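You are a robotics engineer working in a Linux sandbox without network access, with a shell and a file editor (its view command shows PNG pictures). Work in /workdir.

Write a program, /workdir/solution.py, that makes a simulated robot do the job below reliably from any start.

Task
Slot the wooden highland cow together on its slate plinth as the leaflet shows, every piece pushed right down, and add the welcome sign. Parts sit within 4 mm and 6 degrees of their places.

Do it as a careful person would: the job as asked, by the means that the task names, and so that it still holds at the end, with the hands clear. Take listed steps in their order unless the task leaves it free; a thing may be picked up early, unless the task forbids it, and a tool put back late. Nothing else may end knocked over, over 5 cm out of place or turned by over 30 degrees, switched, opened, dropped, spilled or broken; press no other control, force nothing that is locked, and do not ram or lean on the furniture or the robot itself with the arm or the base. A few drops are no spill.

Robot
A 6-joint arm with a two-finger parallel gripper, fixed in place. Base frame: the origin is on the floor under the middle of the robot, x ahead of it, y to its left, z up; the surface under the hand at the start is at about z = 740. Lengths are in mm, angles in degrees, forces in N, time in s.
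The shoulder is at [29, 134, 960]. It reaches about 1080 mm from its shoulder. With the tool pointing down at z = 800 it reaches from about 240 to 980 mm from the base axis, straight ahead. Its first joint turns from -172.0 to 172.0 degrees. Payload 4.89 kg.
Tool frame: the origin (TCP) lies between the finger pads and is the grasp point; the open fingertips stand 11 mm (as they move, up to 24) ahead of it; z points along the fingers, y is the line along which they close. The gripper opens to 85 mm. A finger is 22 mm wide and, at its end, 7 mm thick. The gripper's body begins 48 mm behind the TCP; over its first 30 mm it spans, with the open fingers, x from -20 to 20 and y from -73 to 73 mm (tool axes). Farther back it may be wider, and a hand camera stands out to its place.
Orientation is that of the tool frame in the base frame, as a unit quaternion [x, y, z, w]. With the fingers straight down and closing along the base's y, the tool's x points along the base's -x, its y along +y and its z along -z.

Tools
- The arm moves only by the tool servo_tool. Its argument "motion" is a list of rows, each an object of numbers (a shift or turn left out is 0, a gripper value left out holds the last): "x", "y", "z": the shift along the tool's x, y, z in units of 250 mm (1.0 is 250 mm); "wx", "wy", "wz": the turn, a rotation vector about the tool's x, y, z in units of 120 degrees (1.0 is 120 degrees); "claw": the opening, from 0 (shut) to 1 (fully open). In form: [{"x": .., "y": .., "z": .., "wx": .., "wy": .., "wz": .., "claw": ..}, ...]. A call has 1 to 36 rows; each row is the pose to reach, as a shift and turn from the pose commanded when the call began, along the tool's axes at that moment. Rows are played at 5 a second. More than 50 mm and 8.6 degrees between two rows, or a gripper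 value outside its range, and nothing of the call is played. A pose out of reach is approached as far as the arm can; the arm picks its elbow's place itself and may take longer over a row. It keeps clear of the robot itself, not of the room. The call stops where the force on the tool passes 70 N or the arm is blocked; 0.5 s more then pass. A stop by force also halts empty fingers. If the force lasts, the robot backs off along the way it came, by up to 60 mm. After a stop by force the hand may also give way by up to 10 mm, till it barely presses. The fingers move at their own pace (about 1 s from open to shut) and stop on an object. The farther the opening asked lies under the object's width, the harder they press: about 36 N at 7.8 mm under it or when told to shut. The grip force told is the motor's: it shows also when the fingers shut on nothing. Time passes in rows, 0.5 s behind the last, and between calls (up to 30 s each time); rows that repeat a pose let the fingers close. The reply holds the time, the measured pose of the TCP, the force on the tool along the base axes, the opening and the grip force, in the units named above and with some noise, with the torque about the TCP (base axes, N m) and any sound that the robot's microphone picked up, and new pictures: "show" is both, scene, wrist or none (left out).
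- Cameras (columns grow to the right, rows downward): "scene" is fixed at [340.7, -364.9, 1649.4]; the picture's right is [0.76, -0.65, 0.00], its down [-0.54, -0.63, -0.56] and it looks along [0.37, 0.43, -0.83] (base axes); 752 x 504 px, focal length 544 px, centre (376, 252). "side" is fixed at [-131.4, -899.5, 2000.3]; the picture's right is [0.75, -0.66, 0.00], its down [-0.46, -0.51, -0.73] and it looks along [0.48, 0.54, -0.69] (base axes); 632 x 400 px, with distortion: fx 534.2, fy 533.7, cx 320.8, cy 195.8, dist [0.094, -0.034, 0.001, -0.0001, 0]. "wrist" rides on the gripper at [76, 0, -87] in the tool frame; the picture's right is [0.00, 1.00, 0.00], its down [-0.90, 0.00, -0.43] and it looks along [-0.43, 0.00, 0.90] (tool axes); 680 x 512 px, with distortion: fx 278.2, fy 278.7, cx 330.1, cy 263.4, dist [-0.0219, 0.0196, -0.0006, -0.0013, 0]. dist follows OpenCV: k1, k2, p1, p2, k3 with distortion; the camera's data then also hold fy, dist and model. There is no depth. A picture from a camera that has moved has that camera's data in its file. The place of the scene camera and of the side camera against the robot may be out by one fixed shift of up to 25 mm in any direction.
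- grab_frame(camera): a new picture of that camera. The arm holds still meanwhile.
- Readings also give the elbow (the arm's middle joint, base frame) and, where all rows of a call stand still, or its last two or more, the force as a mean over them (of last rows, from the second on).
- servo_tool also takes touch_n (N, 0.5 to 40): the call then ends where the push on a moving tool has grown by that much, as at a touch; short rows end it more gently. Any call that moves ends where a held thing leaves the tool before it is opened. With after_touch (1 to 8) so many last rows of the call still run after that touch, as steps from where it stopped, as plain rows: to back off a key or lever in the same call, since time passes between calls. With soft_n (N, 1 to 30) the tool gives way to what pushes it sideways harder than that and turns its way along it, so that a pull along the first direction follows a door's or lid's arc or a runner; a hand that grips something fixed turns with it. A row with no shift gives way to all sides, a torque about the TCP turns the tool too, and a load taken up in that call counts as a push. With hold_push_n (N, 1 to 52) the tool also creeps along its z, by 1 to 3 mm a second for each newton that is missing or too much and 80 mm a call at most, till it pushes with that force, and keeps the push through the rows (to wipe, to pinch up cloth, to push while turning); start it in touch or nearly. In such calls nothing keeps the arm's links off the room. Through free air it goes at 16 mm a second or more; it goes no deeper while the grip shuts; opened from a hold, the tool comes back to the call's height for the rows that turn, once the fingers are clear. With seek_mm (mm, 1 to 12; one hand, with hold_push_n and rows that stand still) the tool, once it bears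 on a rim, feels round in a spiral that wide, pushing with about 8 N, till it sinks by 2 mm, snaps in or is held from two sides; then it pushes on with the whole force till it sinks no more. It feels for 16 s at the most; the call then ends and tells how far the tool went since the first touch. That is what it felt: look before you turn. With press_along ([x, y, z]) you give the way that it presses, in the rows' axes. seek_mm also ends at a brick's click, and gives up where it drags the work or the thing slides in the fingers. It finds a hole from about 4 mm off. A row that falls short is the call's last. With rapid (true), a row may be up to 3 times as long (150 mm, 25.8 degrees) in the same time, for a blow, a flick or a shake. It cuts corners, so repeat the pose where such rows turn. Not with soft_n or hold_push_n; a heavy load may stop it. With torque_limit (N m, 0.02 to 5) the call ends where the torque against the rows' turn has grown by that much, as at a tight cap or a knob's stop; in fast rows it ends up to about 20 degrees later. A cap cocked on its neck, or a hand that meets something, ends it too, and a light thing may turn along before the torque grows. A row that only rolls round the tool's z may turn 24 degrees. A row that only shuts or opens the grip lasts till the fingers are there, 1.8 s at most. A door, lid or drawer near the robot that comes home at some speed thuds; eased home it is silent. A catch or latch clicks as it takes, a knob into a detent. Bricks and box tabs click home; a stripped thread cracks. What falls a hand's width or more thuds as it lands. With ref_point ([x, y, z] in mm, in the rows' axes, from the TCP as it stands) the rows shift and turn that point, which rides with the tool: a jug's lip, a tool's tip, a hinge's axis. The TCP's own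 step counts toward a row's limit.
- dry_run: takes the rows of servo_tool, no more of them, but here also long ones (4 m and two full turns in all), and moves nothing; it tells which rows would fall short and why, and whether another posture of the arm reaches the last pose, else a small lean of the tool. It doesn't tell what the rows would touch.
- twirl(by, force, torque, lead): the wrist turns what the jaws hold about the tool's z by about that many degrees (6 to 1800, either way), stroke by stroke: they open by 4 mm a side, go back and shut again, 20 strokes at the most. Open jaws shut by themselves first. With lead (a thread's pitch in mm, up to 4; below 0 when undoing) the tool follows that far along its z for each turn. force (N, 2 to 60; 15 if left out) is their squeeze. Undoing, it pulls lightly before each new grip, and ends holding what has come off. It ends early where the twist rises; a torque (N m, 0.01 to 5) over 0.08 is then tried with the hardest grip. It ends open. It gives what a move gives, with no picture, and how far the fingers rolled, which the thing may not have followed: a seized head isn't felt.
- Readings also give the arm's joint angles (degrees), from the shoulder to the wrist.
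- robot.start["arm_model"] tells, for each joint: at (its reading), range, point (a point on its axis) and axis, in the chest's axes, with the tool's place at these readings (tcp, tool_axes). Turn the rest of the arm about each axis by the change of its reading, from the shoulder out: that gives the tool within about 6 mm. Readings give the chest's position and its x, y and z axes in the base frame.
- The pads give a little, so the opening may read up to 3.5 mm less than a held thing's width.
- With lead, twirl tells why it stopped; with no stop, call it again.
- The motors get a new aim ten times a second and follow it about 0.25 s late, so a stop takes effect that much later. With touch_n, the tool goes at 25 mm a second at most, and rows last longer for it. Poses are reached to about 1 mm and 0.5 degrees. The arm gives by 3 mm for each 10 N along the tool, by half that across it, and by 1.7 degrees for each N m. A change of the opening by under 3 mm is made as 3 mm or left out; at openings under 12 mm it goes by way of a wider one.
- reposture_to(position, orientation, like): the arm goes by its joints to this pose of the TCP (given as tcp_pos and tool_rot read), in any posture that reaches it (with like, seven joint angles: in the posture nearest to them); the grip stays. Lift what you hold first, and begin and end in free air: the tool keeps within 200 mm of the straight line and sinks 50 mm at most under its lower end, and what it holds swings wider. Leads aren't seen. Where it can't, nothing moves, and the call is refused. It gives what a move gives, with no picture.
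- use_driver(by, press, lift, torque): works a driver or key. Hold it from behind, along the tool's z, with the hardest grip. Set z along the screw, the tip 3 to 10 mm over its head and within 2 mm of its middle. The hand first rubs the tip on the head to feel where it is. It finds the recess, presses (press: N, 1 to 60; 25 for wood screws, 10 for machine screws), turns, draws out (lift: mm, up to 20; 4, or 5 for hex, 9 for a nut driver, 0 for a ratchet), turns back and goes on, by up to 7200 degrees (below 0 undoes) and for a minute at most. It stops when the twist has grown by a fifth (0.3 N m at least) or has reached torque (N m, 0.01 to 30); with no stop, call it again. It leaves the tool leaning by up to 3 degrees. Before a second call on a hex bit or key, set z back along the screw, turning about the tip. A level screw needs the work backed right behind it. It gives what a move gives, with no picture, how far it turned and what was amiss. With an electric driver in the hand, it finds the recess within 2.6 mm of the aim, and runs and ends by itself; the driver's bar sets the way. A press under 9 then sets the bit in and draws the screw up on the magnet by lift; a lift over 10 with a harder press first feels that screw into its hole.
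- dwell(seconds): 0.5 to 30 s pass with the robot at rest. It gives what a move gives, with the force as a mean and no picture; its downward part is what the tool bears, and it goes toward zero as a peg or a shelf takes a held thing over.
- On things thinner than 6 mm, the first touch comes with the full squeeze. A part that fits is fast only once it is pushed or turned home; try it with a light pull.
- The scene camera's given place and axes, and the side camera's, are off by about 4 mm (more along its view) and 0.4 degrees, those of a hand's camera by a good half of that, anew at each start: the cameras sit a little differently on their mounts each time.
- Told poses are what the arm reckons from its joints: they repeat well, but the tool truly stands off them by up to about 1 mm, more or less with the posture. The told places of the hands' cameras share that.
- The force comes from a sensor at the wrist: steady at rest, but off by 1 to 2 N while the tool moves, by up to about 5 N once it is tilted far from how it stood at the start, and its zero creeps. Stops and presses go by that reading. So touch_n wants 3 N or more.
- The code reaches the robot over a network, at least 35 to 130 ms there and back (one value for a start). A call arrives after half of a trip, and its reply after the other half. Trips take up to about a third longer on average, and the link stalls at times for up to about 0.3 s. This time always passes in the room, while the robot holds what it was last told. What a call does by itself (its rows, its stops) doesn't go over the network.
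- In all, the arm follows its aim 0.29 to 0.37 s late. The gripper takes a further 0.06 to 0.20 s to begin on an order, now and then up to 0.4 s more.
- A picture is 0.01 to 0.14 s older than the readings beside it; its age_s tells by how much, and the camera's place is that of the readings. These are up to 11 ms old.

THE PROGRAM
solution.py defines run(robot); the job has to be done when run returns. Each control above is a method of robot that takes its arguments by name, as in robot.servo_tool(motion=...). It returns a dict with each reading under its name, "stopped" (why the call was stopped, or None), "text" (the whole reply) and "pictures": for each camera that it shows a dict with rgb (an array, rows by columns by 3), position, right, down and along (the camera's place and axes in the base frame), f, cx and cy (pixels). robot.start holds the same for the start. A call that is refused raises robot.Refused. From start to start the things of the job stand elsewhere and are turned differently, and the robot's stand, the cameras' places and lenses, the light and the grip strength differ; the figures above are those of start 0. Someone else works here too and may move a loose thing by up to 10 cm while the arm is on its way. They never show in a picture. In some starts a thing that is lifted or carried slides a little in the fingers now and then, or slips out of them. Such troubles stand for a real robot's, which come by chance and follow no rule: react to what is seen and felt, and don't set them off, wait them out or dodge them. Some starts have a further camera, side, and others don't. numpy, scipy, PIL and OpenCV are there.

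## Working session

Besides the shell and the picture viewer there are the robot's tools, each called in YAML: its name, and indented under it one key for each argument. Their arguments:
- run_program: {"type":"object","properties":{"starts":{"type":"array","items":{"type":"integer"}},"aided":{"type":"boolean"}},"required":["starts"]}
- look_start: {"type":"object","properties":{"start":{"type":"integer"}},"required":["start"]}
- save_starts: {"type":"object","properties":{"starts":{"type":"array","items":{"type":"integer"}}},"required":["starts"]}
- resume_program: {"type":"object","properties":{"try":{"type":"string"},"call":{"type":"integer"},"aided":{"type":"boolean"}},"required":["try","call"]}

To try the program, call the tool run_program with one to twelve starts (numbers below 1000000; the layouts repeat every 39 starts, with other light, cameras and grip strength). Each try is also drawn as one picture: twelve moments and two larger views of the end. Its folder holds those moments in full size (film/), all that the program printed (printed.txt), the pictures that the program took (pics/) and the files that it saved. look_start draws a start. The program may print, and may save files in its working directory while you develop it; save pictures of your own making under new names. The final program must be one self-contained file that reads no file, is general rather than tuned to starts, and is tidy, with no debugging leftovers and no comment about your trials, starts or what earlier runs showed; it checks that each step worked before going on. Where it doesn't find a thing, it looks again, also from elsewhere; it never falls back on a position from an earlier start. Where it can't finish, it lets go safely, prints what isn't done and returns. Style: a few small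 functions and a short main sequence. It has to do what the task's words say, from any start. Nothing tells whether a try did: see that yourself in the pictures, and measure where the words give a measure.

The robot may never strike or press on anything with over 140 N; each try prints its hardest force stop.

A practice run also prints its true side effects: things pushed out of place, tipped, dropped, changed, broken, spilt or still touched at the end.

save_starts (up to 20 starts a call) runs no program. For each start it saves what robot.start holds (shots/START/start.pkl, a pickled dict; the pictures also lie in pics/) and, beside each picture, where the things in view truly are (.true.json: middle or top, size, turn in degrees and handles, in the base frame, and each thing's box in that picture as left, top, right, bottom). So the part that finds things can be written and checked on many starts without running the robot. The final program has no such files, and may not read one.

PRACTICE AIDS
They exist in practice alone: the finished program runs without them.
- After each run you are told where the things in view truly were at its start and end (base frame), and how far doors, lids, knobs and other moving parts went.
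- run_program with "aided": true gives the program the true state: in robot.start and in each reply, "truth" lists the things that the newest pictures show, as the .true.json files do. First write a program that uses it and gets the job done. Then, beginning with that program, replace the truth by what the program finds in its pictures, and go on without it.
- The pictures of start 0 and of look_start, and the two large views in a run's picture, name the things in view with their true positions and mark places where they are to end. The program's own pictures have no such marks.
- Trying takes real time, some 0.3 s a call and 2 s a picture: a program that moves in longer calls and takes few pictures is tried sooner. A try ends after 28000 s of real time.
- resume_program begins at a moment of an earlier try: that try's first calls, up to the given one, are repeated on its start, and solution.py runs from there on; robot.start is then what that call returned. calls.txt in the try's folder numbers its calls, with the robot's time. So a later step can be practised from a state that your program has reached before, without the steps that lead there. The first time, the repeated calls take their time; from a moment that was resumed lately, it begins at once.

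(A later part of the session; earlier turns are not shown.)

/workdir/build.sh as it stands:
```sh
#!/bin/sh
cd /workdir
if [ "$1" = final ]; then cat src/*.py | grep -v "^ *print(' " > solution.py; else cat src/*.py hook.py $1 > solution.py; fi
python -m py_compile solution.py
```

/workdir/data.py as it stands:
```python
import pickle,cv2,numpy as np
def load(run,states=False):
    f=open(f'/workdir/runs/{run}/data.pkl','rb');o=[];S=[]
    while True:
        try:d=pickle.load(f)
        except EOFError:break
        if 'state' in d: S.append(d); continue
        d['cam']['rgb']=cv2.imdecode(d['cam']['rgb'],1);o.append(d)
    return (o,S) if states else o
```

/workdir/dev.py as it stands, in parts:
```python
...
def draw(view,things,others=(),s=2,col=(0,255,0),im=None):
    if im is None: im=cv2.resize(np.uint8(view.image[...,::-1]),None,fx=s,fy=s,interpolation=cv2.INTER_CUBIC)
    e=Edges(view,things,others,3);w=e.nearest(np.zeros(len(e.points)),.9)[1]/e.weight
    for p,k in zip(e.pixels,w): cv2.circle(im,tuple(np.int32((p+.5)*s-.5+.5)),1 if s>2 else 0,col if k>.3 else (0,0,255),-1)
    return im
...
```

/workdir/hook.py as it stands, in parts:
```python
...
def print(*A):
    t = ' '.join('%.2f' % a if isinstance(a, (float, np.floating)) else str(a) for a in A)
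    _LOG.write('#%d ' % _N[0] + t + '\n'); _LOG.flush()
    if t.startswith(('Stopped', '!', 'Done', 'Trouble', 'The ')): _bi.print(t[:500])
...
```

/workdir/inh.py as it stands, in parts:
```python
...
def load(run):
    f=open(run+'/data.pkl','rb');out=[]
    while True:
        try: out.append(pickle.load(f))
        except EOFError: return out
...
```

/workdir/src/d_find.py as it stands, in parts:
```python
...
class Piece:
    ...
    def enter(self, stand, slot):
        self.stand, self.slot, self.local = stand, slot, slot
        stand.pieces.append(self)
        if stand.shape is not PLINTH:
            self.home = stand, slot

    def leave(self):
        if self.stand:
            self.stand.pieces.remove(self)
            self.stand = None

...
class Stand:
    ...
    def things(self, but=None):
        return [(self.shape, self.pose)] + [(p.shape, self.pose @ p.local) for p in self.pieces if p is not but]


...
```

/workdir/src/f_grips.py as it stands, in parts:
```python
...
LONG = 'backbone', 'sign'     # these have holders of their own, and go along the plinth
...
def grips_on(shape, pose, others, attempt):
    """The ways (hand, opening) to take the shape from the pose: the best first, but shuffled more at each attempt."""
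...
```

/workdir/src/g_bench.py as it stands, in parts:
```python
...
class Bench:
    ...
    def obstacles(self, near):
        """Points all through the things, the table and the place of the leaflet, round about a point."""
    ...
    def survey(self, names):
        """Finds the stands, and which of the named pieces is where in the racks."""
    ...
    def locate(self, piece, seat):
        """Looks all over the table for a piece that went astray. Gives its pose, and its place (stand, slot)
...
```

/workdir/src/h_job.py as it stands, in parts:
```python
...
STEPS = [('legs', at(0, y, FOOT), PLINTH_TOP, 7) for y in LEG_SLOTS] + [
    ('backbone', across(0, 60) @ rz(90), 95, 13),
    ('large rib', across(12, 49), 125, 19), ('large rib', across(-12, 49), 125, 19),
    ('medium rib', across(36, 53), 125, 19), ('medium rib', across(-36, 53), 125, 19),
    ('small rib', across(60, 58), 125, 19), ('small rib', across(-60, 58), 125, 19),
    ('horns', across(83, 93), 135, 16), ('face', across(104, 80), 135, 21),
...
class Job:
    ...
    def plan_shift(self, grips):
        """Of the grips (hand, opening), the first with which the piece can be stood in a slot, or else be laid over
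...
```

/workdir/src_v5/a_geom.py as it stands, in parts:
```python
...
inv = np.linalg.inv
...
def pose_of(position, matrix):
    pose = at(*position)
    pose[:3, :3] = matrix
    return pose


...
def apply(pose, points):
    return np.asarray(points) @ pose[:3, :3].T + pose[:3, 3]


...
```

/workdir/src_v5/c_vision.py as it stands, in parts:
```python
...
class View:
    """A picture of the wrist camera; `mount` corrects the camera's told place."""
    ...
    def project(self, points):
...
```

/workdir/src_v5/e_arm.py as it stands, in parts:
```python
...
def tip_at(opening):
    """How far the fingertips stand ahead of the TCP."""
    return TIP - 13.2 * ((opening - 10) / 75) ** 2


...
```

run_program:
  starts: [300,301,302,303,304,305,306,307,308,309,310,311]

```text
start 300: the program ran to its end; ended at 1348 s after 565 calls; force stops 0; side effects: none; picture: runs/044_start300/film.png
truly, at the start (base frame, mm): large rib middle [636.0, 340.0, 794.0], turned 26.0 degrees; pair of legs middle [651.0, 310.0, 790.0], turned 26.0 degrees; cow face middle [666.0, 279.0, 780.0], turned 26.0 degrees; small rib middle [681.0, 248.0, 783.0], turned 26.0 degrees; cow muzzle middle [695.0, 218.0, 767.0], turned 26.0 degrees; medium rib middle [710.0, 187.0, 789.0], turned 26.0 degrees; cow tail middle [637.0, -254.0, 778.0], turned 9.0 degrees; medium rib middle [643.0, -288.0, 789.0], turned 9.0 degrees; pair of horns middle [648.0, -322.0, 783.0], turned 9.0 degrees; pair of legs middle [653.0, -355.0, 790.0], turned 9.0 degrees; small rib middle [659.0, -389.0, 783.0], turned 9.0 degrees; cow fringe middle [664.0, -422.0, 769.0], turned 9.0 degrees; large rib middle [670.0, -456.0, 794.0], turned 9.0 degrees; cow backbone middle [879.0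, 302.0, 783.0], turned -103.0 degrees; welcome sign middle [818.0, -368.0, 765.0], turned -83.0 degrees; slotted holder middle [673.0, 264.0, 749.0], turned -64.0 degrees
truly, at the end (base frame, mm): large rib middle [790.0, -48.0, 837.0], turned 1.0 degrees; pair of legs middle [790.0, -12.0, 790.0], turned 0.0 degrees; cow face middle [790.0, 44.0, 854.0], turned 0.0 degrees; small rib middle [790.0, 0.0, 835.0], turned -1.0 degrees; cow muzzle middle [790.0, 86.0, 831.0], turned 0.0 degrees; medium rib middle [790.0, -24.0, 836.0], turned 0.0 degrees; cow tail middle [790.0, -144.0, 838.0], turned -1.0 degrees; medium rib middle [790.0, -96.0, 836.0], turned 0.0 degrees; pair of horns middle [790.0, 23.0, 871.0], turned 0.0 degrees; pair of legs middle [790.0, -108.0, 790.0], turned 0.0 degrees; small rib middle [790.0, -120.0, 835.0], turned -1.0 degrees; cow fringe middle [790.0, 65.0, 869.0], turned 0.0 degrees; large rib middle [790.0, -72.0, 837.0], turned 0.0 degrees; cow backbone middle [790.0, -29.0, 837.0], turned -90.0 degrees; welcome sign middle [734.0, -50.0, 765.0], turned -90.0 degrees; slate plinth middle [790.0, -50.0, 750.0], turned -90.0 degrees
Trouble with the legs: the hand is empty
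Trouble with the legs: the hand is empty
Trouble with the legs: the hand is empty
Done

start 301: the program ran to its end; ended at 677 s after 349 calls; force stops 0; side effects: none; picture: runs/044_start301/film.png
truly, at the start (base frame, mm): large rib middle [723.0, 466.0, 794.0], turned 2.0 degrees; pair of legs middle [724.0, 432.0, 790.0], turned 2.0 degrees; cow face middle [726.0, 398.0, 780.0], turned 2.0 degrees; small rib middle [727.0, 364.0, 783.0], turned 2.0 degrees; cow muzzle middle [728.0, 330.0, 767.0], turned 2.0 degrees; medium rib middle [729.0, 296.0, 789.0], turned 2.0 degrees; cow tail middle [720.0, -120.0, 778.0], turned 9.0 degrees; medium rib middle [725.0, -154.0, 789.0], turned 9.0 degrees; pair of horns middle [730.0, -187.0, 783.0], turned 9.0 degrees; pair of legs middle [735.0, -221.0, 790.0], turned 9.0 degrees; small rib middle [741.0, -255.0, 783.0], turned 9.0 degrees; cow fringe middle [746.0, -288.0, 769.0], turned 9.0 degrees; large rib middle [751.0, -322.0, 794.0], turned 9.0 degrees; cow backbone middle [892.0, 417.0, 783.0], turned -107.0 degrees; welcome sign middle [882.0, -179.0, 765.0], turned -87.0 degrees; slotted holder middle [735.0, -221.0, 749.0], turned -81.0 degrees
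truly, at the end (base frame, mm): large rib middle [840.0, 102.0, 837.0], turned 0.0 degrees; pair of legs middle [840.0, 138.0, 790.0], turned 0.0 degrees; cow face middle [840.0, 194.0, 854.0], turned 0.0 degrees; small rib middle [840.0, 150.0, 835.0], turned 0.0 degrees; cow muzzle middle [840.0, 236.0, 831.0], turned 0.0 degrees; medium rib middle [840.0, 126.0, 836.0], turned 0.0 degrees; cow tail middle [840.0, 6.0, 838.0], turned 0.0 degrees; medium rib middle [840.0, 54.0, 836.0], turned 0.0 degrees; pair of horns middle [840.0, 173.0, 871.0], turned 0.0 degrees; pair of legs middle [840.0, 42.0, 790.0], turned 0.0 degrees; small rib middle [840.0, 30.0, 835.0], turned 0.0 degrees; cow fringe middle [840.0, 215.0, 869.0], turned 0.0 degrees; large rib middle [840.0, 78.0, 837.0], turned 0.0 degrees; cow backbone middle [840.0, 121.0, 837.0], turned -90.0 degrees; welcome sign middle [784.0, 100.0, 765.0], turned -90.0 degrees; slate plinth middle [840.0, 100.0, 750.0], turned -90.0 degrees
Done

start 302: the program ran to its end; ended at 1821 s after 705 calls; force stops 0; side effects: none; picture: runs/044_start302/film.png
truly, at the start (base frame, mm): large rib middle [723.0, 252.0, 794.0], turned 14.0 degrees; pair of legs middle [731.0, 219.0, 790.0], turned 14.0 degrees; cow face middle [739.0, 186.0, 780.0], turned 14.0 degrees; small rib middle [747.0, 153.0, 783.0], turned 14.0 degrees; cow muzzle middle [755.0, 120.0, 767.0], turned 14.0 degrees; medium rib middle [763.0, 87.0, 789.0], turned 14.0 degrees; cow tail middle [803.0, -280.0, 778.0], turned -4.0 degrees; medium rib middle [801.0, -314.0, 789.0], turned -4.0 degrees; pair of horns middle [798.0, -348.0, 783.0], turned -4.0 degrees; pair of legs middle [796.0, -382.0, 790.0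], turned -4.0 degrees; small rib middle [793.0, -415.0, 783.0], turned -4.0 degrees; cow fringe middle [791.0, -449.0, 769.0], turned -4.0 degrees; large rib middle [788.0, -483.0, 794.0], turned -4.0 degrees; cow backbone middle [951.0, 181.0, 783.0], turned -82.0 degrees; welcome sign middle [987.0, -296.0, 765.0], turned -84.0 degrees
truly, at the end (base frame, mm): large rib middle [840.0, -98.0, 837.0], turned 0.0 degrees; pair of legs middle [840.0, -62.0, 790.0], turned 0.0 degrees; cow face middle [840.0, -6.0, 854.0], turned 0.0 degrees; small rib middle [840.0, -50.0, 835.0], turned 0.0 degrees; cow muzzle middle [840.0, 36.0, 831.0], turned 0.0 degrees; medium rib middle [840.0, -74.0, 836.0], turned 0.0 degrees; cow tail middle [763.0, -229.0, 759.0], turned 94.0 degrees; medium rib middle [840.0, -147.0, 836.0], turned 0.0 degrees; pair of horns middle [840.0, -27.0, 871.0], turned 0.0 degrees; pair of legs middle [840.0, -158.0, 790.0], turned 0.0 degrees; small rib middle [841.0, -171.0, 835.0], turned 0.0 degrees; cow fringe middle [840.0, 15.0, 869.0], turned -180.0 degrees; large rib middle [840.0, -122.0, 837.0], turned 0.0 degrees; cow backbone middle [840.0, -80.0, 837.0], turned -90.0 degrees; welcome sign middle [987.0, -296.0, 765.0], turned -84.0 degrees; slate plinth middle [840.0, -100.0, 750.0], turned -90.0 degrees
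Trouble with the legs: the hand is empty
Trouble with the horns: not seen in its slot
Trouble with the fringe: not seen in its slot
Trouble with the tail: the hand is empty
Trouble with the tail: not held as planned
Trouble with the tail: the hand is empty
Trouble with the tail: the hand is empty
Trouble with the tail: the hand is empty
Stopped, as a piece is lost. Not done: tail, sign

start 303: the program ran to its end; ended at 708 s after 350 calls; force stops 0; side effects: none; picture: runs/044_start303/film.png
truly, at the start (base frame, mm): large rib middle [724.0, 313.0, 794.0], turned 10.0 degrees; pair of legs middle [730.0, 279.0, 790.0], turned 10.0 degrees; cow face middle [736.0, 246.0, 780.0], turned 10.0 degrees; small rib middle [743.0, 212.0, 783.0], turned 10.0 degrees; cow muzzle middle [749.0, 179.0, 767.0], turned 10.0 degrees; medium rib middle [755.0, 145.0, 789.0], turned 10.0 degrees; cow tail middle [789.0, -258.0, 778.0], turned 1.0 degrees; medium rib middle [790.0, -292.0, 789.0], turned 1.0 degrees; pair of horns middle [790.0, -326.0, 783.0], turned 1.0 degrees; pair of legs middle [791.0, -360.0, 790.0], turned 1.0 degrees; small rib middle [792.0, -394.0, 783.0], turned 1.0 degrees; cow fringe middle [793.0, -428.0, 769.0], turned 1.0 degrees; large rib middle [794.0, -462.0, 794.0], turned 1.0 degrees; cow backbone middle [888.0, 303.0, 783.0], turned -77.0 degrees; welcome sign middle [937.0, -269.0, 765.0], turned -90.0 degrees; slate plinth middle [840.0, -50.0, 750.0], turned -90.0 degrees
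truly, at the end (base frame, mm): large rib middle [840.0, -48.0, 837.0], turned 0.0 degrees; pair of legs middle [840.0, -12.0, 790.0], turned 0.0 degrees; cow face middle [840.0, 44.0, 854.0], turned 0.0 degrees; small rib middle [840.0, 0.0, 835.0], turned 0.0 degrees; cow muzzle middle [840.0, 86.0, 831.0], turned 0.0 degrees; medium rib middle [840.0, -24.0, 836.0], turned 1.0 degrees; cow tail middle [840.0, -144.0, 838.0], turned 0.0 degrees; medium rib middle [840.0, -96.0, 836.0], turned 0.0 degrees; pair of horns middle [840.0, 23.0, 871.0], turned 0.0 degrees; pair of legs middle [840.0, -108.0, 790.0], turned 0.0 degrees; small rib middle [840.0, -120.0, 835.0], turned 0.0 degrees; cow fringe middle [840.0, 65.0, 869.0], turned 0.0 degrees; large rib middle [840.0, -72.0, 837.0], turned 0.0 degrees; cow backbone middle [840.0, -30.0, 837.0], turned -90.0 degrees; welcome sign middle [784.0, -50.0, 765.0], turned -90.0 degrees; slate plinth middle [840.0, -50.0, 750.0], turned -90.0 degrees
Done

start 304: the program ran to its end; ended at 694 s after 350 calls; force stops 0; side effects: none; picture: runs/044_start304/film.png
truly, at the start (base frame, mm): large rib middle [804.0, 404.0, 794.0], turned 19.0 degrees; pair of legs middle [815.0, 371.0, 790.0], turned 19.0 degrees; cow face middle [826.0, 339.0, 780.0], turned 19.0 degrees; small rib middle [837.0, 307.0, 783.0], turned 19.0 degrees; cow muzzle middle [848.0, 275.0, 767.0], turned 19.0 degrees; medium rib middle [859.0, 243.0, 789.0], turned 19.0 degrees; cow tail middle [844.0, -246.0, 778.0], turned 2.0 degrees; medium rib middle [845.0, -280.0, 789.0], turned 2.0 degrees; pair of horns middle [847.0, -314.0, 783.0], turned 2.0 degrees; pair of legs middle [848.0, -348.0, 790.0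], turned 2.0 degrees; small rib middle [849.0, -382.0, 783.0], turned 2.0 degrees; cow fringe middle [851.0, -416.0, 769.0], turned 2.0 degrees; large rib middle [852.0, -450.0, 794.0], turned 2.0 degrees; cow backbone middle [974.0, 340.0, 783.0], turned -91.0 degrees; welcome sign middle [972.0, -305.0, 765.0], turned -94.0 degrees; slate plinth middle [890.0, 0.0, 750.0], turned -90.0 degrees
truly, at the end (base frame, mm): large rib middle [890.0, 2.0, 837.0], turned 0.0 degrees; pair of legs middle [890.0, 38.0, 790.0], turned 0.0 degrees; cow face middle [890.0, 94.0, 854.0], turned 0.0 degrees; small rib middle [890.0, 50.0, 835.0], turned -1.0 degrees; cow muzzle middle [891.0, 136.0, 831.0], turned -3.0 degrees; medium rib middle [890.0, 26.0, 836.0], turned -1.0 degrees; cow tail middle [890.0, -94.0, 838.0], turned 0.0 degrees; medium rib middle [889.0, -46.0, 836.0], turned 0.0 degrees; pair of horns middle [890.0, 73.0, 871.0], turned -1.0 degrees; pair of legs middle [890.0, -58.0, 790.0], turned 0.0 degrees; small rib middle [889.0, -70.0, 835.0], turned -1.0 degrees; cow fringe middle [891.0, 115.0, 869.0], turned 0.0 degrees; large rib middle [890.0, -22.0, 837.0], turned 0.0 degrees; cow backbone middle [890.0, 20.0, 837.0], turned -90.0 degrees; welcome sign middle [834.0, 0.0, 765.0], turned -90.0 degrees; slate plinth middle [890.0, 0.0, 750.0], turned -90.0 degrees
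Done

start 305: the program ran to its end; ended at 721 s after 350 calls; force stops 0; side effects: none; picture: runs/044_start305/film.png
truly, at the start (base frame, mm): large rib middle [838.0, 344.0, 794.0], turned -26.0 degrees; pair of legs middle [823.0, 314.0, 790.0], turned -26.0 degrees; cow face middle [808.0, 283.0, 780.0], turned -26.0 degrees; small rib middle [793.0, 252.0, 783.0], turned -26.0 degrees; cow muzzle middle [778.0, 222.0, 767.0], turned -26.0 degrees; medium rib middle [763.0, 191.0, 789.0], turned -26.0 degrees; cow tail middle [763.0, -274.0, 778.0], turned -1.0 degrees; medium rib middle [762.0, -308.0, 789.0], turned -1.0 degrees; pair of horns middle [762.0, -342.0, 783.0], turned -1.0 degrees; pair of legs middle [761.0, -376.0, 790.0], turned -1.0 degrees; small rib middle [760.0, -410.0, 783.0], turned -1.0 degrees; cow fringe middle [759.0, -444.0, 769.0], turned -1.0 degrees; large rib middle [758.0, -477.0, 794.0], turned -1.0 degrees; cow backbone middle [988.0, 312.0, 783.0], turned -98.0 degrees; welcome sign middle [996.0, -357.0, 765.0], turned -93.0 degrees
truly, at the end (base frame, mm): large rib middle [890.0, -48.0, 837.0], turned 0.0 degrees; pair of legs middle [890.0, -12.0, 790.0], turned 0.0 degrees; cow face middle [890.0, 44.0, 854.0], turned 0.0 degrees; small rib middle [890.0, 0.0, 835.0], turned 0.0 degrees; cow muzzle middle [890.0, 86.0, 831.0], turned -1.0 degrees; medium rib middle [890.0, -24.0, 836.0], turned 0.0 degrees; cow tail middle [890.0, -144.0, 838.0], turned 0.0 degrees; medium rib middle [890.0, -96.0, 836.0], turned 0.0 degrees; pair of horns middle [890.0, 23.0, 871.0], turned 0.0 degrees; pair of legs middle [890.0, -108.0, 790.0], turned 0.0 degrees; small rib middle [890.0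, -120.0, 835.0], turned 0.0 degrees; cow fringe middle [890.0, 65.0, 869.0], turned 0.0 degrees; large rib middle [890.0, -72.0, 837.0], turned 0.0 degrees; cow backbone middle [890.0, -29.0, 837.0], turned -90.0 degrees; welcome sign middle [834.0, -50.0, 765.0], turned -90.0 degrees; slate plinth middle [890.0, -50.0, 750.0], turned -90.0 degrees
Done

start 306: the program ran to its end; ended at 713 s after 360 calls; force stops 0; side effects: none; picture: runs/044_start306/film.png
truly, at the start (base frame, mm): large rib middle [807.0, 479.0, 794.0], turned -16.0 degrees; pair of legs middle [798.0, 446.0, 790.0], turned -16.0 degrees; cow face middle [788.0, 414.0, 780.0], turned -16.0 degrees; small rib middle [779.0, 381.0, 783.0], turned -16.0 degrees; cow muzzle middle [770.0, 348.0, 767.0], turned -16.0 degrees; medium rib middle [761.0, 315.0, 789.0], turned -16.0 degrees; cow tail middle [737.0, -169.0, 778.0], turned -13.0 degrees; medium rib middle [730.0, -202.0, 789.0], turned -13.0 degrees; pair of horns middle [722.0, -235.0, 783.0], turned -13.0 degrees; pair of legs middle [714.0, -269.0, 790.0], turned -13.0 degrees; small rib middle [706.0, -302.0, 783.0], turned -13.0 degrees; cow fringe middle [699.0, -335.0, 769.0], turned -13.0 degrees; large rib middle [691.0, -368.0, 794.0], turned -13.0 degrees; cow backbone middle [911.0, 375.0, 783.0], turned -88.0 degrees; welcome sign middle [934.0, -196.0, 765.0], turned -93.0 degrees; slate plinth middle [840.0, 50.0, 750.0], turned -90.0 degrees
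truly, at the end (base frame, mm): large rib middle [840.0, 52.0, 837.0], turned 0.0 degrees; pair of legs middle [840.0, 88.0, 790.0], turned 0.0 degrees; cow face middle [839.0, 144.0, 854.0], turned 0.0 degrees; small rib middle [840.0, 100.0, 835.0], turned 0.0 degrees; cow muzzle middle [839.0, 186.0, 831.0], turned 0.0 degrees; medium rib middle [839.0, 76.0, 836.0], turned 1.0 degrees; cow tail middle [840.0, -44.0, 838.0], turned 0.0 degrees; medium rib middle [840.0, 4.0, 836.0], turned 0.0 degrees; pair of horns middle [839.0, 123.0, 871.0], turned 0.0 degrees; pair of legs middle [840.0, -8.0, 790.0], turned 0.0 degrees; small rib middle [840.0, -20.0, 835.0], turned 0.0 degrees; cow fringe middle [839.0, 165.0, 869.0], turned 0.0 degrees; large rib middle [840.0, 28.0, 837.0], turned 0.0 degrees; cow backbone middle [840.0, 70.0, 837.0], turned -90.0 degrees; welcome sign middle [784.0, 50.0, 765.0], turned -90.0 degrees; slate plinth middle [840.0, 50.0, 750.0], turned -90.0 degrees
Done

start 307: the program ran to its end; ended at 805 s after 395 calls; force stops 0; side effects: none; picture: runs/044_start307/film.png
truly, at the start (base frame, mm): large rib middle [733.0, 226.0, 794.0], turned 6.0 degrees; pair of legs middle [737.0, 192.0, 790.0], turned 6.0 degrees; cow face middle [740.0, 158.0, 780.0], turned 6.0 degrees; small rib middle [744.0, 124.0, 783.0], turned 6.0 degrees; cow muzzle middle [747.0, 91.0, 767.0], turned 6.0 degrees; medium rib middle [751.0, 57.0, 789.0], turned 6.0 degrees; cow tail middle [778.0, -263.0, 778.0], turned 29.0 degrees; medium rib middle [794.0, -292.0, 789.0], turned 29.0 degrees; pair of horns middle [810.0, -322.0, 783.0], turned 29.0 degrees; pair of legs middle [827.0, -352.0, 790.0], turned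 29.0 degrees; small rib middle [843.0, -382.0, 783.0], turned 29.0 degrees; cow fringe middle [859.0, -412.0, 769.0], turned 29.0 degrees; large rib middle [876.0, -441.0, 794.0], turned 29.0 degrees; cow backbone middle [950.0, 236.0, 783.0], turned -85.0 degrees; welcome sign middle [1018.0, -262.0, 765.0], turned -78.0 degrees; slotted holder middle [742.0, 141.0, 749.0], turned -84.0 degrees
truly, at the end (base frame, mm): large rib middle [890.0, -48.0, 837.0], turned 0.0 degrees; pair of legs middle [890.0, -12.0, 790.0], turned 0.0 degrees; cow face middle [890.0, 44.0, 854.0], turned 0.0 degrees; small rib middle [891.0, 0.0, 835.0], turned 0.0 degrees; cow muzzle middle [890.0, 86.0, 831.0], turned 3.0 degrees; medium rib middle [891.0, -24.0, 836.0], turned 0.0 degrees; cow tail middle [890.0, -145.0, 838.0], turned 0.0 degrees; medium rib middle [890.0, -96.0, 836.0], turned 0.0 degrees; pair of horns middle [890.0, 23.0, 871.0], turned 0.0 degrees; pair of legs middle [890.0, -108.0, 790.0], turned 0.0 degrees; small rib middle [890.0, -120.0, 835.0], turned 0.0 degrees; cow fringe middle [891.0, 64.0, 869.0], turned 0.0 degrees; large rib middle [890.0, -72.0, 837.0], turned 0.0 degrees; cow backbone middle [890.0, -30.0, 837.0], turned -90.0 degrees; welcome sign middle [834.0, -50.0, 765.0], turned -90.0 degrees; slate plinth middle [890.0, -50.0, 750.0], turned -90.0 degrees
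Trouble with the small rib: the hand is empty
Done

start 308: the program ran to its end; ended at 972 s after 456 calls; force stops 0; side effects: none; picture: runs/044_start308/film.png
truly, at the start (base frame, mm): large rib middle [828.0, 341.0, 794.0], turned 12.0 degrees; pair of legs middle [835.0, 308.0, 790.0], turned 12.0 degrees; cow face middle [843.0, 275.0, 780.0], turned 12.0 degrees; small rib middle [850.0, 241.0, 783.0], turned 12.0 degrees; cow muzzle middle [857.0, 208.0, 767.0], turned 12.0 degrees; medium rib middle [865.0, 175.0, 789.0], turned 12.0 degrees; cow tail middle [728.0, -280.0, 778.0], turned 28.0 degrees; medium rib middle [744.0, -310.0, 789.0], turned 28.0 degrees; pair of horns middle [760.0, -340.0, 783.0], turned 28.0 degrees; pair of legs middle [776.0, -370.0, 790.0], turned 28.0 degrees; small rib middle [792.0, -400.0, 783.0], turned 28.0 degrees; cow fringe middle [808.0, -430.0, 769.0], turned 28.0 degrees; large rib middle [824.0, -460.0, 794.0], turned 28.0 degrees; cow backbone middle [964.0, 289.0, 783.0], turned -84.0 degrees; welcome sign middle [982.0, -292.0, 765.0], turned -92.0 degrees
truly, at the end (base frame, mm): large rib middle [890.0, -48.0, 837.0], turned 0.0 degrees; pair of legs middle [890.0, -12.0, 790.0], turned 0.0 degrees; cow face middle [890.0, 44.0, 854.0], turned 0.0 degrees; small rib middle [890.0, 0.0, 835.0], turned 0.0 degrees; cow muzzle middle [890.0, 86.0, 831.0], turned 0.0 degrees; medium rib middle [890.0, -24.0, 836.0], turned 0.0 degrees; cow tail middle [890.0, -144.0, 838.0], turned 0.0 degrees; medium rib middle [890.0, -96.0, 836.0], turned 0.0 degrees; pair of horns middle [890.0, 23.0, 871.0], turned 0.0 degrees; pair of legs middle [890.0, -108.0, 790.0], turned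 -180.0 degrees; small rib middle [890.0, -120.0, 835.0], turned 0.0 degrees; cow fringe middle [890.0, 65.0, 869.0], turned 0.0 degrees; large rib middle [890.0, -72.0, 837.0], turned 0.0 degrees; cow backbone middle [890.0, -29.0, 837.0], turned -90.0 degrees; welcome sign middle [834.0, -50.0, 765.0], turned -90.0 degrees; slate plinth middle [890.0, -50.0, 750.0], turned -90.0 degrees
Trouble with the legs: the hand is empty
Trouble with the sign: the hand is empty
Done

start 309: the program ran to its end; ended at 705 s after 353 calls; force stops 0; side effects: none; picture: runs/044_start309/film.png
truly, at the start (base frame, mm): large rib middle [713.0, 468.0, 794.0], turned 0.0 degrees; pair of legs middle [713.0, 434.0, 790.0], turned 0.0 degrees; cow face middle [713.0, 400.0, 780.0], turned 0.0 degrees; small rib middle [713.0, 366.0, 783.0], turned 0.0 degrees; cow muzzle middle [713.0, 332.0, 767.0], turned 0.0 degrees; medium rib middle [713.0, 298.0, 789.0], turned 0.0 degrees; cow tail middle [742.0, -135.0, 778.0], turned 4.0 degrees; medium rib middle [744.0, -169.0, 789.0], turned 4.0 degrees; pair of horns middle [746.0, -203.0, 783.0], turned 4.0 degrees; pair of legs middle [749.0, -237.0, 790.0], turned 4.0 degrees; small rib middle [751.0, -271.0, 783.0], turned 4.0 degrees; cow fringe middle [753.0, -305.0, 769.0], turned 4.0 degrees; large rib middle [755.0, -339.0, 794.0], turned 4.0 degrees; cow backbone middle [834.0, 391.0, 783.0], turned -88.0 degrees; welcome sign middle [853.0, -223.0, 765.0], turned -90.0 degrees
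truly, at the end (base frame, mm): large rib middle [790.0, 28.0, 837.0], turned 0.0 degrees; pair of legs middle [790.0, -8.0, 790.0], turned 0.0 degrees; cow face middle [790.0, 144.0, 854.0], turned 0.0 degrees; small rib middle [791.0, 100.0, 835.0], turned 0.0 degrees; cow muzzle middle [791.0, 186.0, 831.0], turned 0.0 degrees; medium rib middle [791.0, 76.0, 836.0], turned 0.0 degrees; cow tail middle [790.0, -44.0, 838.0], turned 0.0 degrees; medium rib middle [790.0, 4.0, 836.0], turned 0.0 degrees; pair of horns middle [790.0, 123.0, 871.0], turned 0.0 degrees; pair of legs middle [790.0, 88.0, 790.0], turned 0.0 degrees; small rib middle [790.0, -20.0, 835.0], turned 0.0 degrees; cow fringe middle [790.0, 165.0, 869.0], turned 0.0 degrees; large rib middle [790.0, 52.0, 837.0], turned 0.0 degrees; cow backbone middle [790.0, 70.0, 837.0], turned -90.0 degrees; welcome sign middle [734.0, 50.0, 765.0], turned -90.0 degrees; slate plinth middle [790.0, 50.0, 750.0], turned -90.0 degrees
Done

start 310: the program ran to its end; ended at 745 s after 374 calls; force stops 0; side effects: none; picture: runs/044_start310/film.png
truly, at the start (base frame, mm): large rib middle [724.0, 353.0, 794.0], turned 22.0 degrees; pair of legs middle [736.0, 322.0, 790.0], turned 22.0 degrees; cow face middle [749.0, 290.0, 780.0], turned 22.0 degrees; small rib middle [761.0, 259.0, 783.0], turned 22.0 degrees; cow muzzle middle [774.0, 227.0, 767.0], turned 22.0 degrees; medium rib middle [787.0, 195.0, 789.0], turned 22.0 degrees; cow tail middle [708.0, -231.0, 778.0], turned 10.0 degrees; medium rib middle [714.0, -264.0, 789.0], turned 10.0 degrees; pair of horns middle [719.0, -298.0, 783.0], turned 10.0 degrees; pair of legs middle [725.0, -331.0, 790.0],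 turned 10.0 degrees; small rib middle [731.0, -365.0, 783.0], turned 10.0 degrees; cow fringe middle [737.0, -398.0, 769.0], turned 10.0 degrees; large rib middle [743.0, -432.0, 794.0], turned 10.0 degrees; cow backbone middle [959.0, 359.0, 783.0], turned -67.0 degrees; welcome sign middle [905.0, -300.0, 765.0], turned -79.0 degrees; slotted holder middle [755.0, 274.0, 749.0], turned -68.0 degrees
truly, at the end (base frame, mm): large rib middle [840.0, 2.0, 837.0], turned 0.0 degrees; pair of legs middle [840.0, 38.0, 790.0], turned 0.0 degrees; cow face middle [841.0, 94.0, 854.0], turned 0.0 degrees; small rib middle [841.0, 50.0, 835.0], turned 0.0 degrees; cow muzzle middle [841.0, 136.0, 831.0], turned 0.0 degrees; medium rib middle [841.0, 26.0, 836.0], turned 0.0 degrees; cow tail middle [840.0, -95.0, 838.0], turned 0.0 degrees; medium rib middle [840.0, -46.0, 836.0], turned 0.0 degrees; pair of horns middle [840.0, 73.0, 871.0], turned 0.0 degrees; pair of legs middle [840.0, -58.0, 790.0], turned 0.0 degrees; small rib middle [840.0, -70.0, 835.0], turned 0.0 degrees; cow fringe middle [841.0, 115.0, 869.0], turned 0.0 degrees; large rib middle [840.0, -22.0, 837.0], turned 0.0 degrees; cow backbone middle [840.0, 20.0, 837.0], turned -90.0 degrees; welcome sign middle [784.0, 0.0, 765.0], turned -90.0 degrees; slate plinth middle [840.0, 0.0, 750.0], turned -90.0 degrees
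Done

start 311: the program ran to its end; ended at 713 s after 352 calls; force stops 0; side effects: none; picture: runs/044_start311/film.png
truly, at the start (base frame, mm): large rib middle [926.0, 298.0, 794.0], turned -35.0 degrees; pair of legs middle [907.0, 271.0, 790.0], turned -35.0 degrees; cow face middle [887.0, 243.0, 780.0], turned -35.0 degrees; small rib middle [868.0, 215.0, 783.0], turned -35.0 degrees; cow muzzle middle [848.0, 187.0, 767.0], turned -35.0 degrees; medium rib middle [829.0, 159.0, 789.0], turned -35.0 degrees; cow tail middle [912.0, -222.0, 778.0], turned -12.0 degrees; medium rib middle [905.0, -255.0, 789.0], turned -12.0 degrees; pair of horns middle [898.0, -289.0, 783.0], turned -12.0 degrees; pair of legs middle [891.0, -322.0, 790.0], turned -12.0 degrees; small rib middle [885.0, -355.0, 783.0], turned -12.0 degrees; cow fringe middle [878.0, -388.0, 769.0], turned -12.0 degrees; large rib middle [871.0, -422.0, 794.0], turned -12.0 degrees; cow backbone middle [1018.0, 238.0, 783.0], turned -84.0 degrees; welcome sign middle [1036.0, -354.0, 765.0], turned -109.0 degrees
truly, at the end (base frame, mm): large rib middle [940.0, -48.0, 837.0], turned 0.0 degrees; pair of legs middle [940.0, -12.0, 790.0], turned 0.0 degrees; cow face middle [941.0, 44.0, 854.0], turned 0.0 degrees; small rib middle [941.0, 0.0, 835.0], turned 0.0 degrees; cow muzzle middle [941.0, 86.0, 831.0], turned 0.0 degrees; medium rib middle [940.0, -24.0, 836.0], turned 0.0 degrees; cow tail middle [940.0, -144.0, 838.0], turned 0.0 degrees; medium rib middle [940.0, -96.0, 836.0], turned 0.0 degrees; pair of horns middle [940.0, 23.0, 871.0], turned 0.0 degrees; pair of legs middle [940.0, -108.0, 790.0], turned 0.0 degrees; small rib middle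 [940.0, -120.0, 835.0], turned 0.0 degrees; cow fringe middle [940.0, 65.0, 869.0], turned 0.0 degrees; large rib middle [940.0, -72.0, 837.0], turned 0.0 degrees; cow backbone middle [940.0, -30.0, 837.0], turned -90.0 degrees; welcome sign middle [884.0, -51.0, 765.0], turned -90.0 degrees; slate plinth middle [940.0, -50.0, 750.0], turned -90.0 degrees
Done
```

View /workdir/runs/044_start302/film.png

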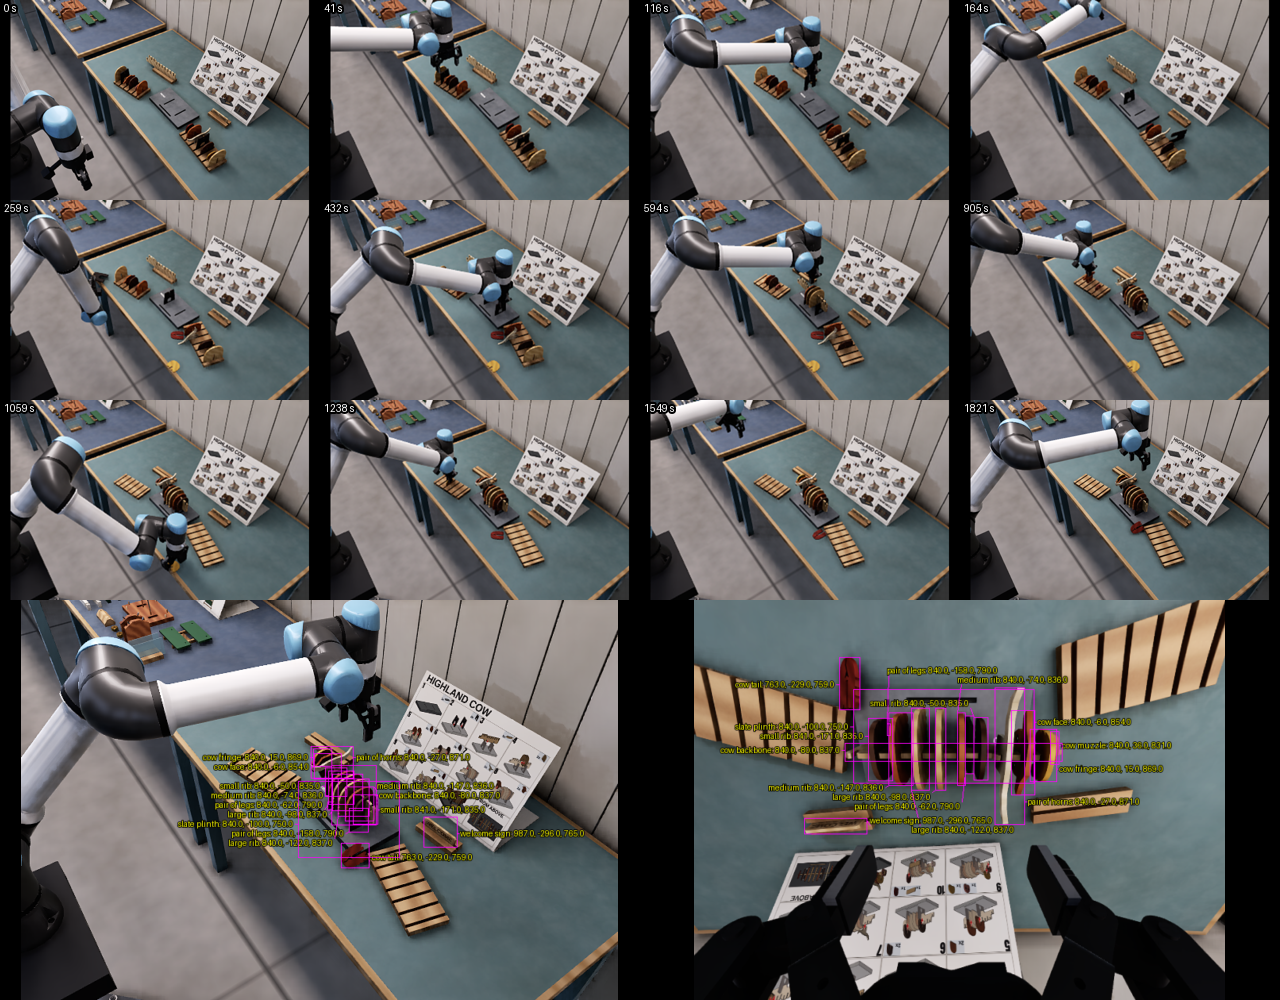

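```bash
cd /workdir; ./build.sh; ls runs/044_start302/film | head -20
```

```text
00_0s.png
01_41s.png
02_116s.png
03_164s.png
04_259s.png
05_432s.png
06_594s.png
07_905s.png
08_1059s.png
09_1238s.png
10_1549s.png
11_1821s.png
```

run_program:
  starts: [302]
  aided: true

```text
start 302: the program ran to its end; ended at 787 s after 338 calls; force stops 0; side effects: none; picture: runs/045_start302/film.png
truly, at the start (base frame, mm): large rib middle [723.0, 252.0, 794.0], turned 14.0 degrees; pair of legs middle [731.0, 219.0, 790.0], turned 14.0 degrees; cow face middle [739.0, 186.0, 780.0], turned 14.0 degrees; small rib middle [747.0, 153.0, 783.0], turned 14.0 degrees; cow muzzle middle [755.0, 120.0, 767.0], turned 14.0 degrees; medium rib middle [763.0, 87.0, 789.0], turned 14.0 degrees; cow tail middle [803.0, -280.0, 778.0], turned -4.0 degrees; medium rib middle [801.0, -314.0, 789.0], turned -4.0 degrees; pair of horns middle [798.0, -348.0, 783.0], turned -4.0 degrees; pair of legs middle [796.0, -382.0, 790.0], turned -4.0 degrees; small rib middle [793.0, -415.0, 783.0], turned -4.0 degrees; cow fringe middle [791.0, -449.0, 769.0], turned -4.0 degrees; large rib middle [788.0, -483.0, 794.0], turned -4.0 degrees; cow backbone middle [951.0, 181.0, 783.0], turned -82.0 degrees; welcome sign middle [987.0, -296.0, 765.0], turned -84.0 degrees
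truly, at the end (base frame, mm): large rib middle [840.0, -98.0, 837.0], turned 0.0 degrees; pair of legs middle [840.0, -62.0, 790.0], turned 0.0 degrees; cow face middle [841.0, -6.0, 854.0], turned 0.0 degrees; small rib middle [841.0, -50.0, 835.0], turned 0.0 degrees; cow muzzle middle [194.0, -25.0, 49.0], turned 167.0 degrees; medium rib middle [840.0, -74.0, 836.0], turned 0.0 degrees; cow tail middle [803.0, -281.0, 778.0], turned -4.0 degrees; medium rib middle [840.0, -146.0, 836.0], turned 0.0 degrees; pair of horns middle [840.0, -27.0, 871.0], turned 0.0 degrees; pair of legs middle [840.0, -158.0, 790.0], turned 0.0 degrees; small rib middle [840.0, -170.0, 835.0], turned 0.0 degrees; cow fringe middle [791.0, -450.0, 769.0], turned -4.0 degrees; large rib middle [840.0, -122.0, 837.0], turned 0.0 degrees; cow backbone middle [840.0, -80.0, 837.0], turned -90.0 degrees; welcome sign middle [987.0, -296.0, 765.0], turned -84.0 degrees; grooved holder middle [956.0, 146.0, 749.0], turned -82.0 degrees
Trouble with the legs: the hand is empty
Trouble with the muzzle: the hand is empty
Stopped, as a piece is lost. Not done: muzzle, fringe, tail, sign
```

```bash
cd /workdir && sed -n 50,125p runs/044_start302/calls.txt | awk '{printf "%s:%s ", $1,$2} END{print ""}'; ls runs/044_start302/pics | grep wrist.png | awk -F_ '$1>50 && $1<150 {printf "%s ", $1}'
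```

```text
50:131.9 51:134.2 52:135.3 53:137.9 54:140.2 55:141.9 56:143.2 57:144.3 58:145.8 59:147.8 60:151.9 61:153.7 62:155.4 63:157.3 64:159.1 65:160.8 66:164.2 67:166.1 68:167.8 69:169.6 70:171.5 71:173.2 72:176.6 73:178.3 74:180.1 75:181.9 76:183.6 77:185.4 78:188.9 79:218.0 80:222.3 81:223.8 82:228.2 83:230.7 84:233.0 85:234.6 86:236.3 87:238.0 88:241.3 89:244.7 90:247.8 91:251.4 92:253.8 93:258.5 94:260.5 95:262.2 96:263.5 97:265.7 98:267.9 99:268.8 100:271.6 101:275.1 102:276.0 103:277.9 104:281.3 105:283.0 106:284.8 107:286.7 108:289.4 109:291.1 110:295.4 111:297.2 112:298.9 113:300.7 114:302.4 115:304.2 116:307.5 117:309.3 118:311.2 119:312.9 120:314.7 121:316.5 122:320.0 123:348.5 124:350.6 125:354.5 
055 062 063 064 066 068 078 079 081 082 083 084 085 087 088 089 090 091 093 094 095 096 097 099 131 132 133 134 135 136 138 139 140 141 142 143 144 146 147 148 149 
```

```bash
cd /workdir; cat runs/044_start302/pics/055_wrist.json | head -c 700; echo; ls runs/044_start302/pics | grep wrist.png | head -75 | awk -F_ '{printf "%s ", $1}'; echo; grep -v "follow\|stays\|seat\|tip \|grip \|press\|insert" runs/045_start302/log.txt | tail -12 | cut -c1-200
```

```text
{"position": [763.3, -62.6, 1033.3], "right": [-0.0008, 1.0, 0.0003], "down": [0.9001, 0.0006, 0.4356], "along": [0.4356, 0.0006, -0.9001], "f": 278.2, "cx": 330.1, "cy": 263.4, "fy": 278.7, "dist": [-0.0219, 0.0196, -0.0006, -0.0013, 0], "model": "radial", "age_s": 0.094}
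000 004 006 007 008 010 011 012 014 015 016 018 019 020 022 023 024 026 027 030 032 033 034 036 037 039 040 041 043 044 045 047 049 055 062 063 064 066 068 078 079 081 082 083 084 085 087 088 089 090 091 093 094 095 096 097 099 131 132 133 134 135 136 138 139 140 141 142 143 144 146 147 148 149 150 
#158  measure medium rib [-0.29  0.16] 0.45
#179  measure medium rib [-0.17 -0.08] 0.44
#200  measure small rib [-0.05  0.09] 0.45
#221  measure small rib [0.09 0.04] 0.40
#242  measure horns [ 0.63 -0.01] 0.63
#263  measure face [-0.09 -0.11] 0.47
#284  measure muzzle [0.05 0.34] 0.51
#290   stop rise [737.7, 115.9, 967.1] 0.00 [-0.3, 0.6, -0.6] stopped in row 4: the held thing left the tool; the commanded pose is 
#290 Trouble with the muzzle: the hand is empty
#312  locate muzzle [846 -17 766] 0.16 None | [847  -9 765] 0.15 None | [752 120 767] 0.09 rack | up -0.48
#337  locate muzzle [845   3 767] 0.13 None | [846   4 767] 0.12 None | [839  35 831] 0.08 plinth | [753 122 766] 0.06 rack | up -0.46
#337 Stopped, as a piece is lost. Not done: muzzle, fringe, tail, sign
```

```bash
cd /workdir && python - <<'E'
import cv2,numpy as np
a=cv2.imread('runs/044_start302/film/03_164s.png'); b=cv2.imread('runs/044_start302/film/04_259s.png'); print(a.shape)
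h,w=a.shape[:2]
c=lambda im: cv2.resize(im[int(.3*h):int(.95*h),int(.25*w):int(.85*w)],None,fx=1.7,fy=1.7,interpolation=cv2.INTER_CUBIC)
cv2.imwrite('/tmp/v.png',np.hstack([c(a),c(b)]))
E
```

```text
(400, 640, 3)
```

View /tmp/v.png

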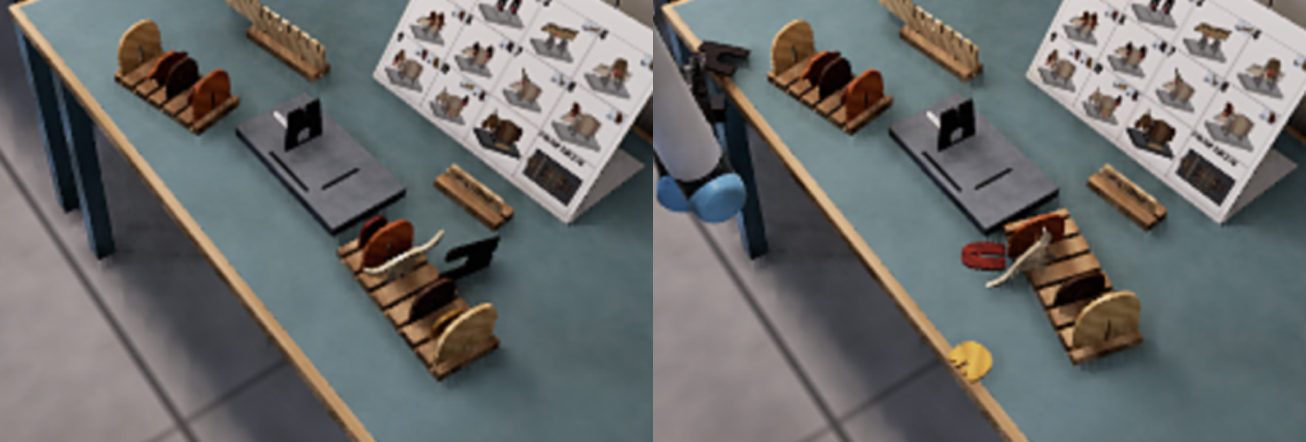

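```bash
cd /workdir && cat > rpp.py <<'E'
from dev import *
import json
def pics(run):
    out=[]
    for f in sorted(glob.glob(f'runs/{run}/pics/*_wrist.png'))[1:]:
        c=json.load(open(f[:-4]+'.json')); c['file']=f; out.append(c)
    return out
c0=None
def pview(c,mount,opening=85):
    c=dict(c); c['rgb']=cv2.imread(c['file'])[...,::-1]
    A=np.array([c[k] for k in ('right','down','along')]).T
    cam=pose_of(c['position'],Rotation.from_matrix(A).as_matrix())
    loc=pose_of((76,0,-87),Rotation.from_matrix(np.array([[0,1,0],[-.9,0,-.4356],[-.4356,0,.9]]).T).as_matrix())
    return View(c,cam@inv(loc),opening,mount)
def preplay(run):
    P=pics(run); it=iter(P)
    class R: start=dict(tcp_pos=[0,0,0],tool_rot=[0,1,0,0],**{'joint angles':[0]*7})
    job=Job(R); arm=job.arm
    arm.look=lambda goal,**k: pview(next(it),arm.mount); arm.move=lambda *a,**k:True
    job.bench.survey([s[0] for s in STEPS if s[0] not in LONG])
    return job,P
E
cat > t302.py <<'E'
from rpp import *
job,P=preplay('044_start302'); b=job.bench
for k,(r,s) in enumerate(zip(b.racks,STEPS)):
    p=[p for p in r.pieces if p.name=='legs'][0]; p.leave()
    if k==0: p.enter(b.plinth,s[1])
names=[c['file'][-13:-10] for c in P]; i=names.index('078'); print(names[i:i+18])
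V=P[i:i+18]
b.scan=lambda *a:[pview(c,job.arm.mount) for c in V]
job.piece=p
pose,place=b.locate(p,STEPS[1][1]); print(pose,place)
grips=grips_on(p.shape,pose,b.obstacles(apply(pose,p.shape.centre)),0); plan=job.plan_shift(grips)
T=pose@plan[0]; print(len(grips),'tool',T[:3,3],'axis',T[:3,2],'close',T[:3,1],plan[1],'tips in piece',apply(plan[0],(0,0,tip_at(plan[1]))))
print('in rack frame\n',inv(b.racks[1].pose)@pose, apply(inv(b.racks[1].pose)@pose,p.shape.outline@np.array([[1,0,0],[0,0,1]])))
pickle.dump((pose,T,plan[1],b.racks[1].pose),open('/tmp/p302.pkl','wb'))
ims=[]
for c in V:
    v=pview(c,job.arm.mount); px=v.project(apply(pose,p.shape.centre))
    if 90<px[0]<590 and 70<px[1]<400:
        im=draw(v,[(p.shape,pose)],b.things(),3); x,y=np.int32(px*3); ims.append(im[y-200:y+200,x-220:x+220])
cv2.imwrite('/tmp/v.png',np.hstack(ims[:3]))
E
python t302.py | tail -32
```

```text
 follow backbone's holder [-0.06036202 -0.01035878  0.01891355] 0.4484629645738711 0.12810620174308848
 follow sign's holder [ 0.19855424  0.05951606 -0.0040415 ] 0.5609182656484876 0.27357048154258573
 locate legs [ 885 -387  776] 0.32 None | [ 875 -404  776] 0.24 None | [ 793 -384  793] 0.14 rack | [ 841 -155  793] 0.11 plinth | up -0.09
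[[   0.16715894   -0.15453154    0.97374425  838.77980646]
 [  -0.11658153   -0.98380955   -0.13611577 -380.89179894]
 [   0.97901308   -0.09076761   -0.18246808  785.27999552]
 [   0.            0.            0.            1.        ]] None
52 tool [ 880.57480772 -391.39787631  827.99713728] axis [ 0.09056042  0.07737975 -0.99288023] close [-0.15453154 -0.98380955 -0.09076761] 16 tips in piece [26.73806088  0.         40.57472706]
in rack frame
 [[ 0.17547004 -0.07994408  0.9812335  42.82810249]
 [-0.10365148 -0.99265814 -0.0623393   4.09557698]
 [ 0.97901308 -0.09076761 -0.18246808 45.27999552]
 [ 0.          0.          0.          1.        ]] [[ 87.40613666   0.52343599  45.08350448]
 [ 78.64662191   0.52492011  52.78226379]
 [ 45.28468301   2.64445628  58.98617864]
 [ 48.61861371   0.67507818  77.58742715]
 [ 50.93202078   0.34309662  79.18051714]
 [ 64.66928974  -0.52965357  76.62596397]
 [135.24651481  -4.45851352  57.43171538]
 [131.10542194  -2.01233862  34.3270067 ]
 [128.79201487  -1.68035706  32.73391671]
 [113.09227891  -0.68292828  35.65340605]
 [111.89908266   0.02190178  28.99611711]
 [127.59881862  -0.975527    26.07662777]
 [129.21034554  -0.89290264  23.75366544]
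 [125.06925266   1.55327226   0.64895676]
 [ 52.38638715   6.72594997   8.0950484 ]
 [ 38.64911818   7.59870015  10.64960157]
 [ 37.03759126   7.51607579  12.9725639 ]
 [ 40.37152197   5.54669769  31.57381241]
 [ 73.73346087   3.42716152  25.36989756]
 [ 84.59861607   2.18185966  29.4192952 ]]
```

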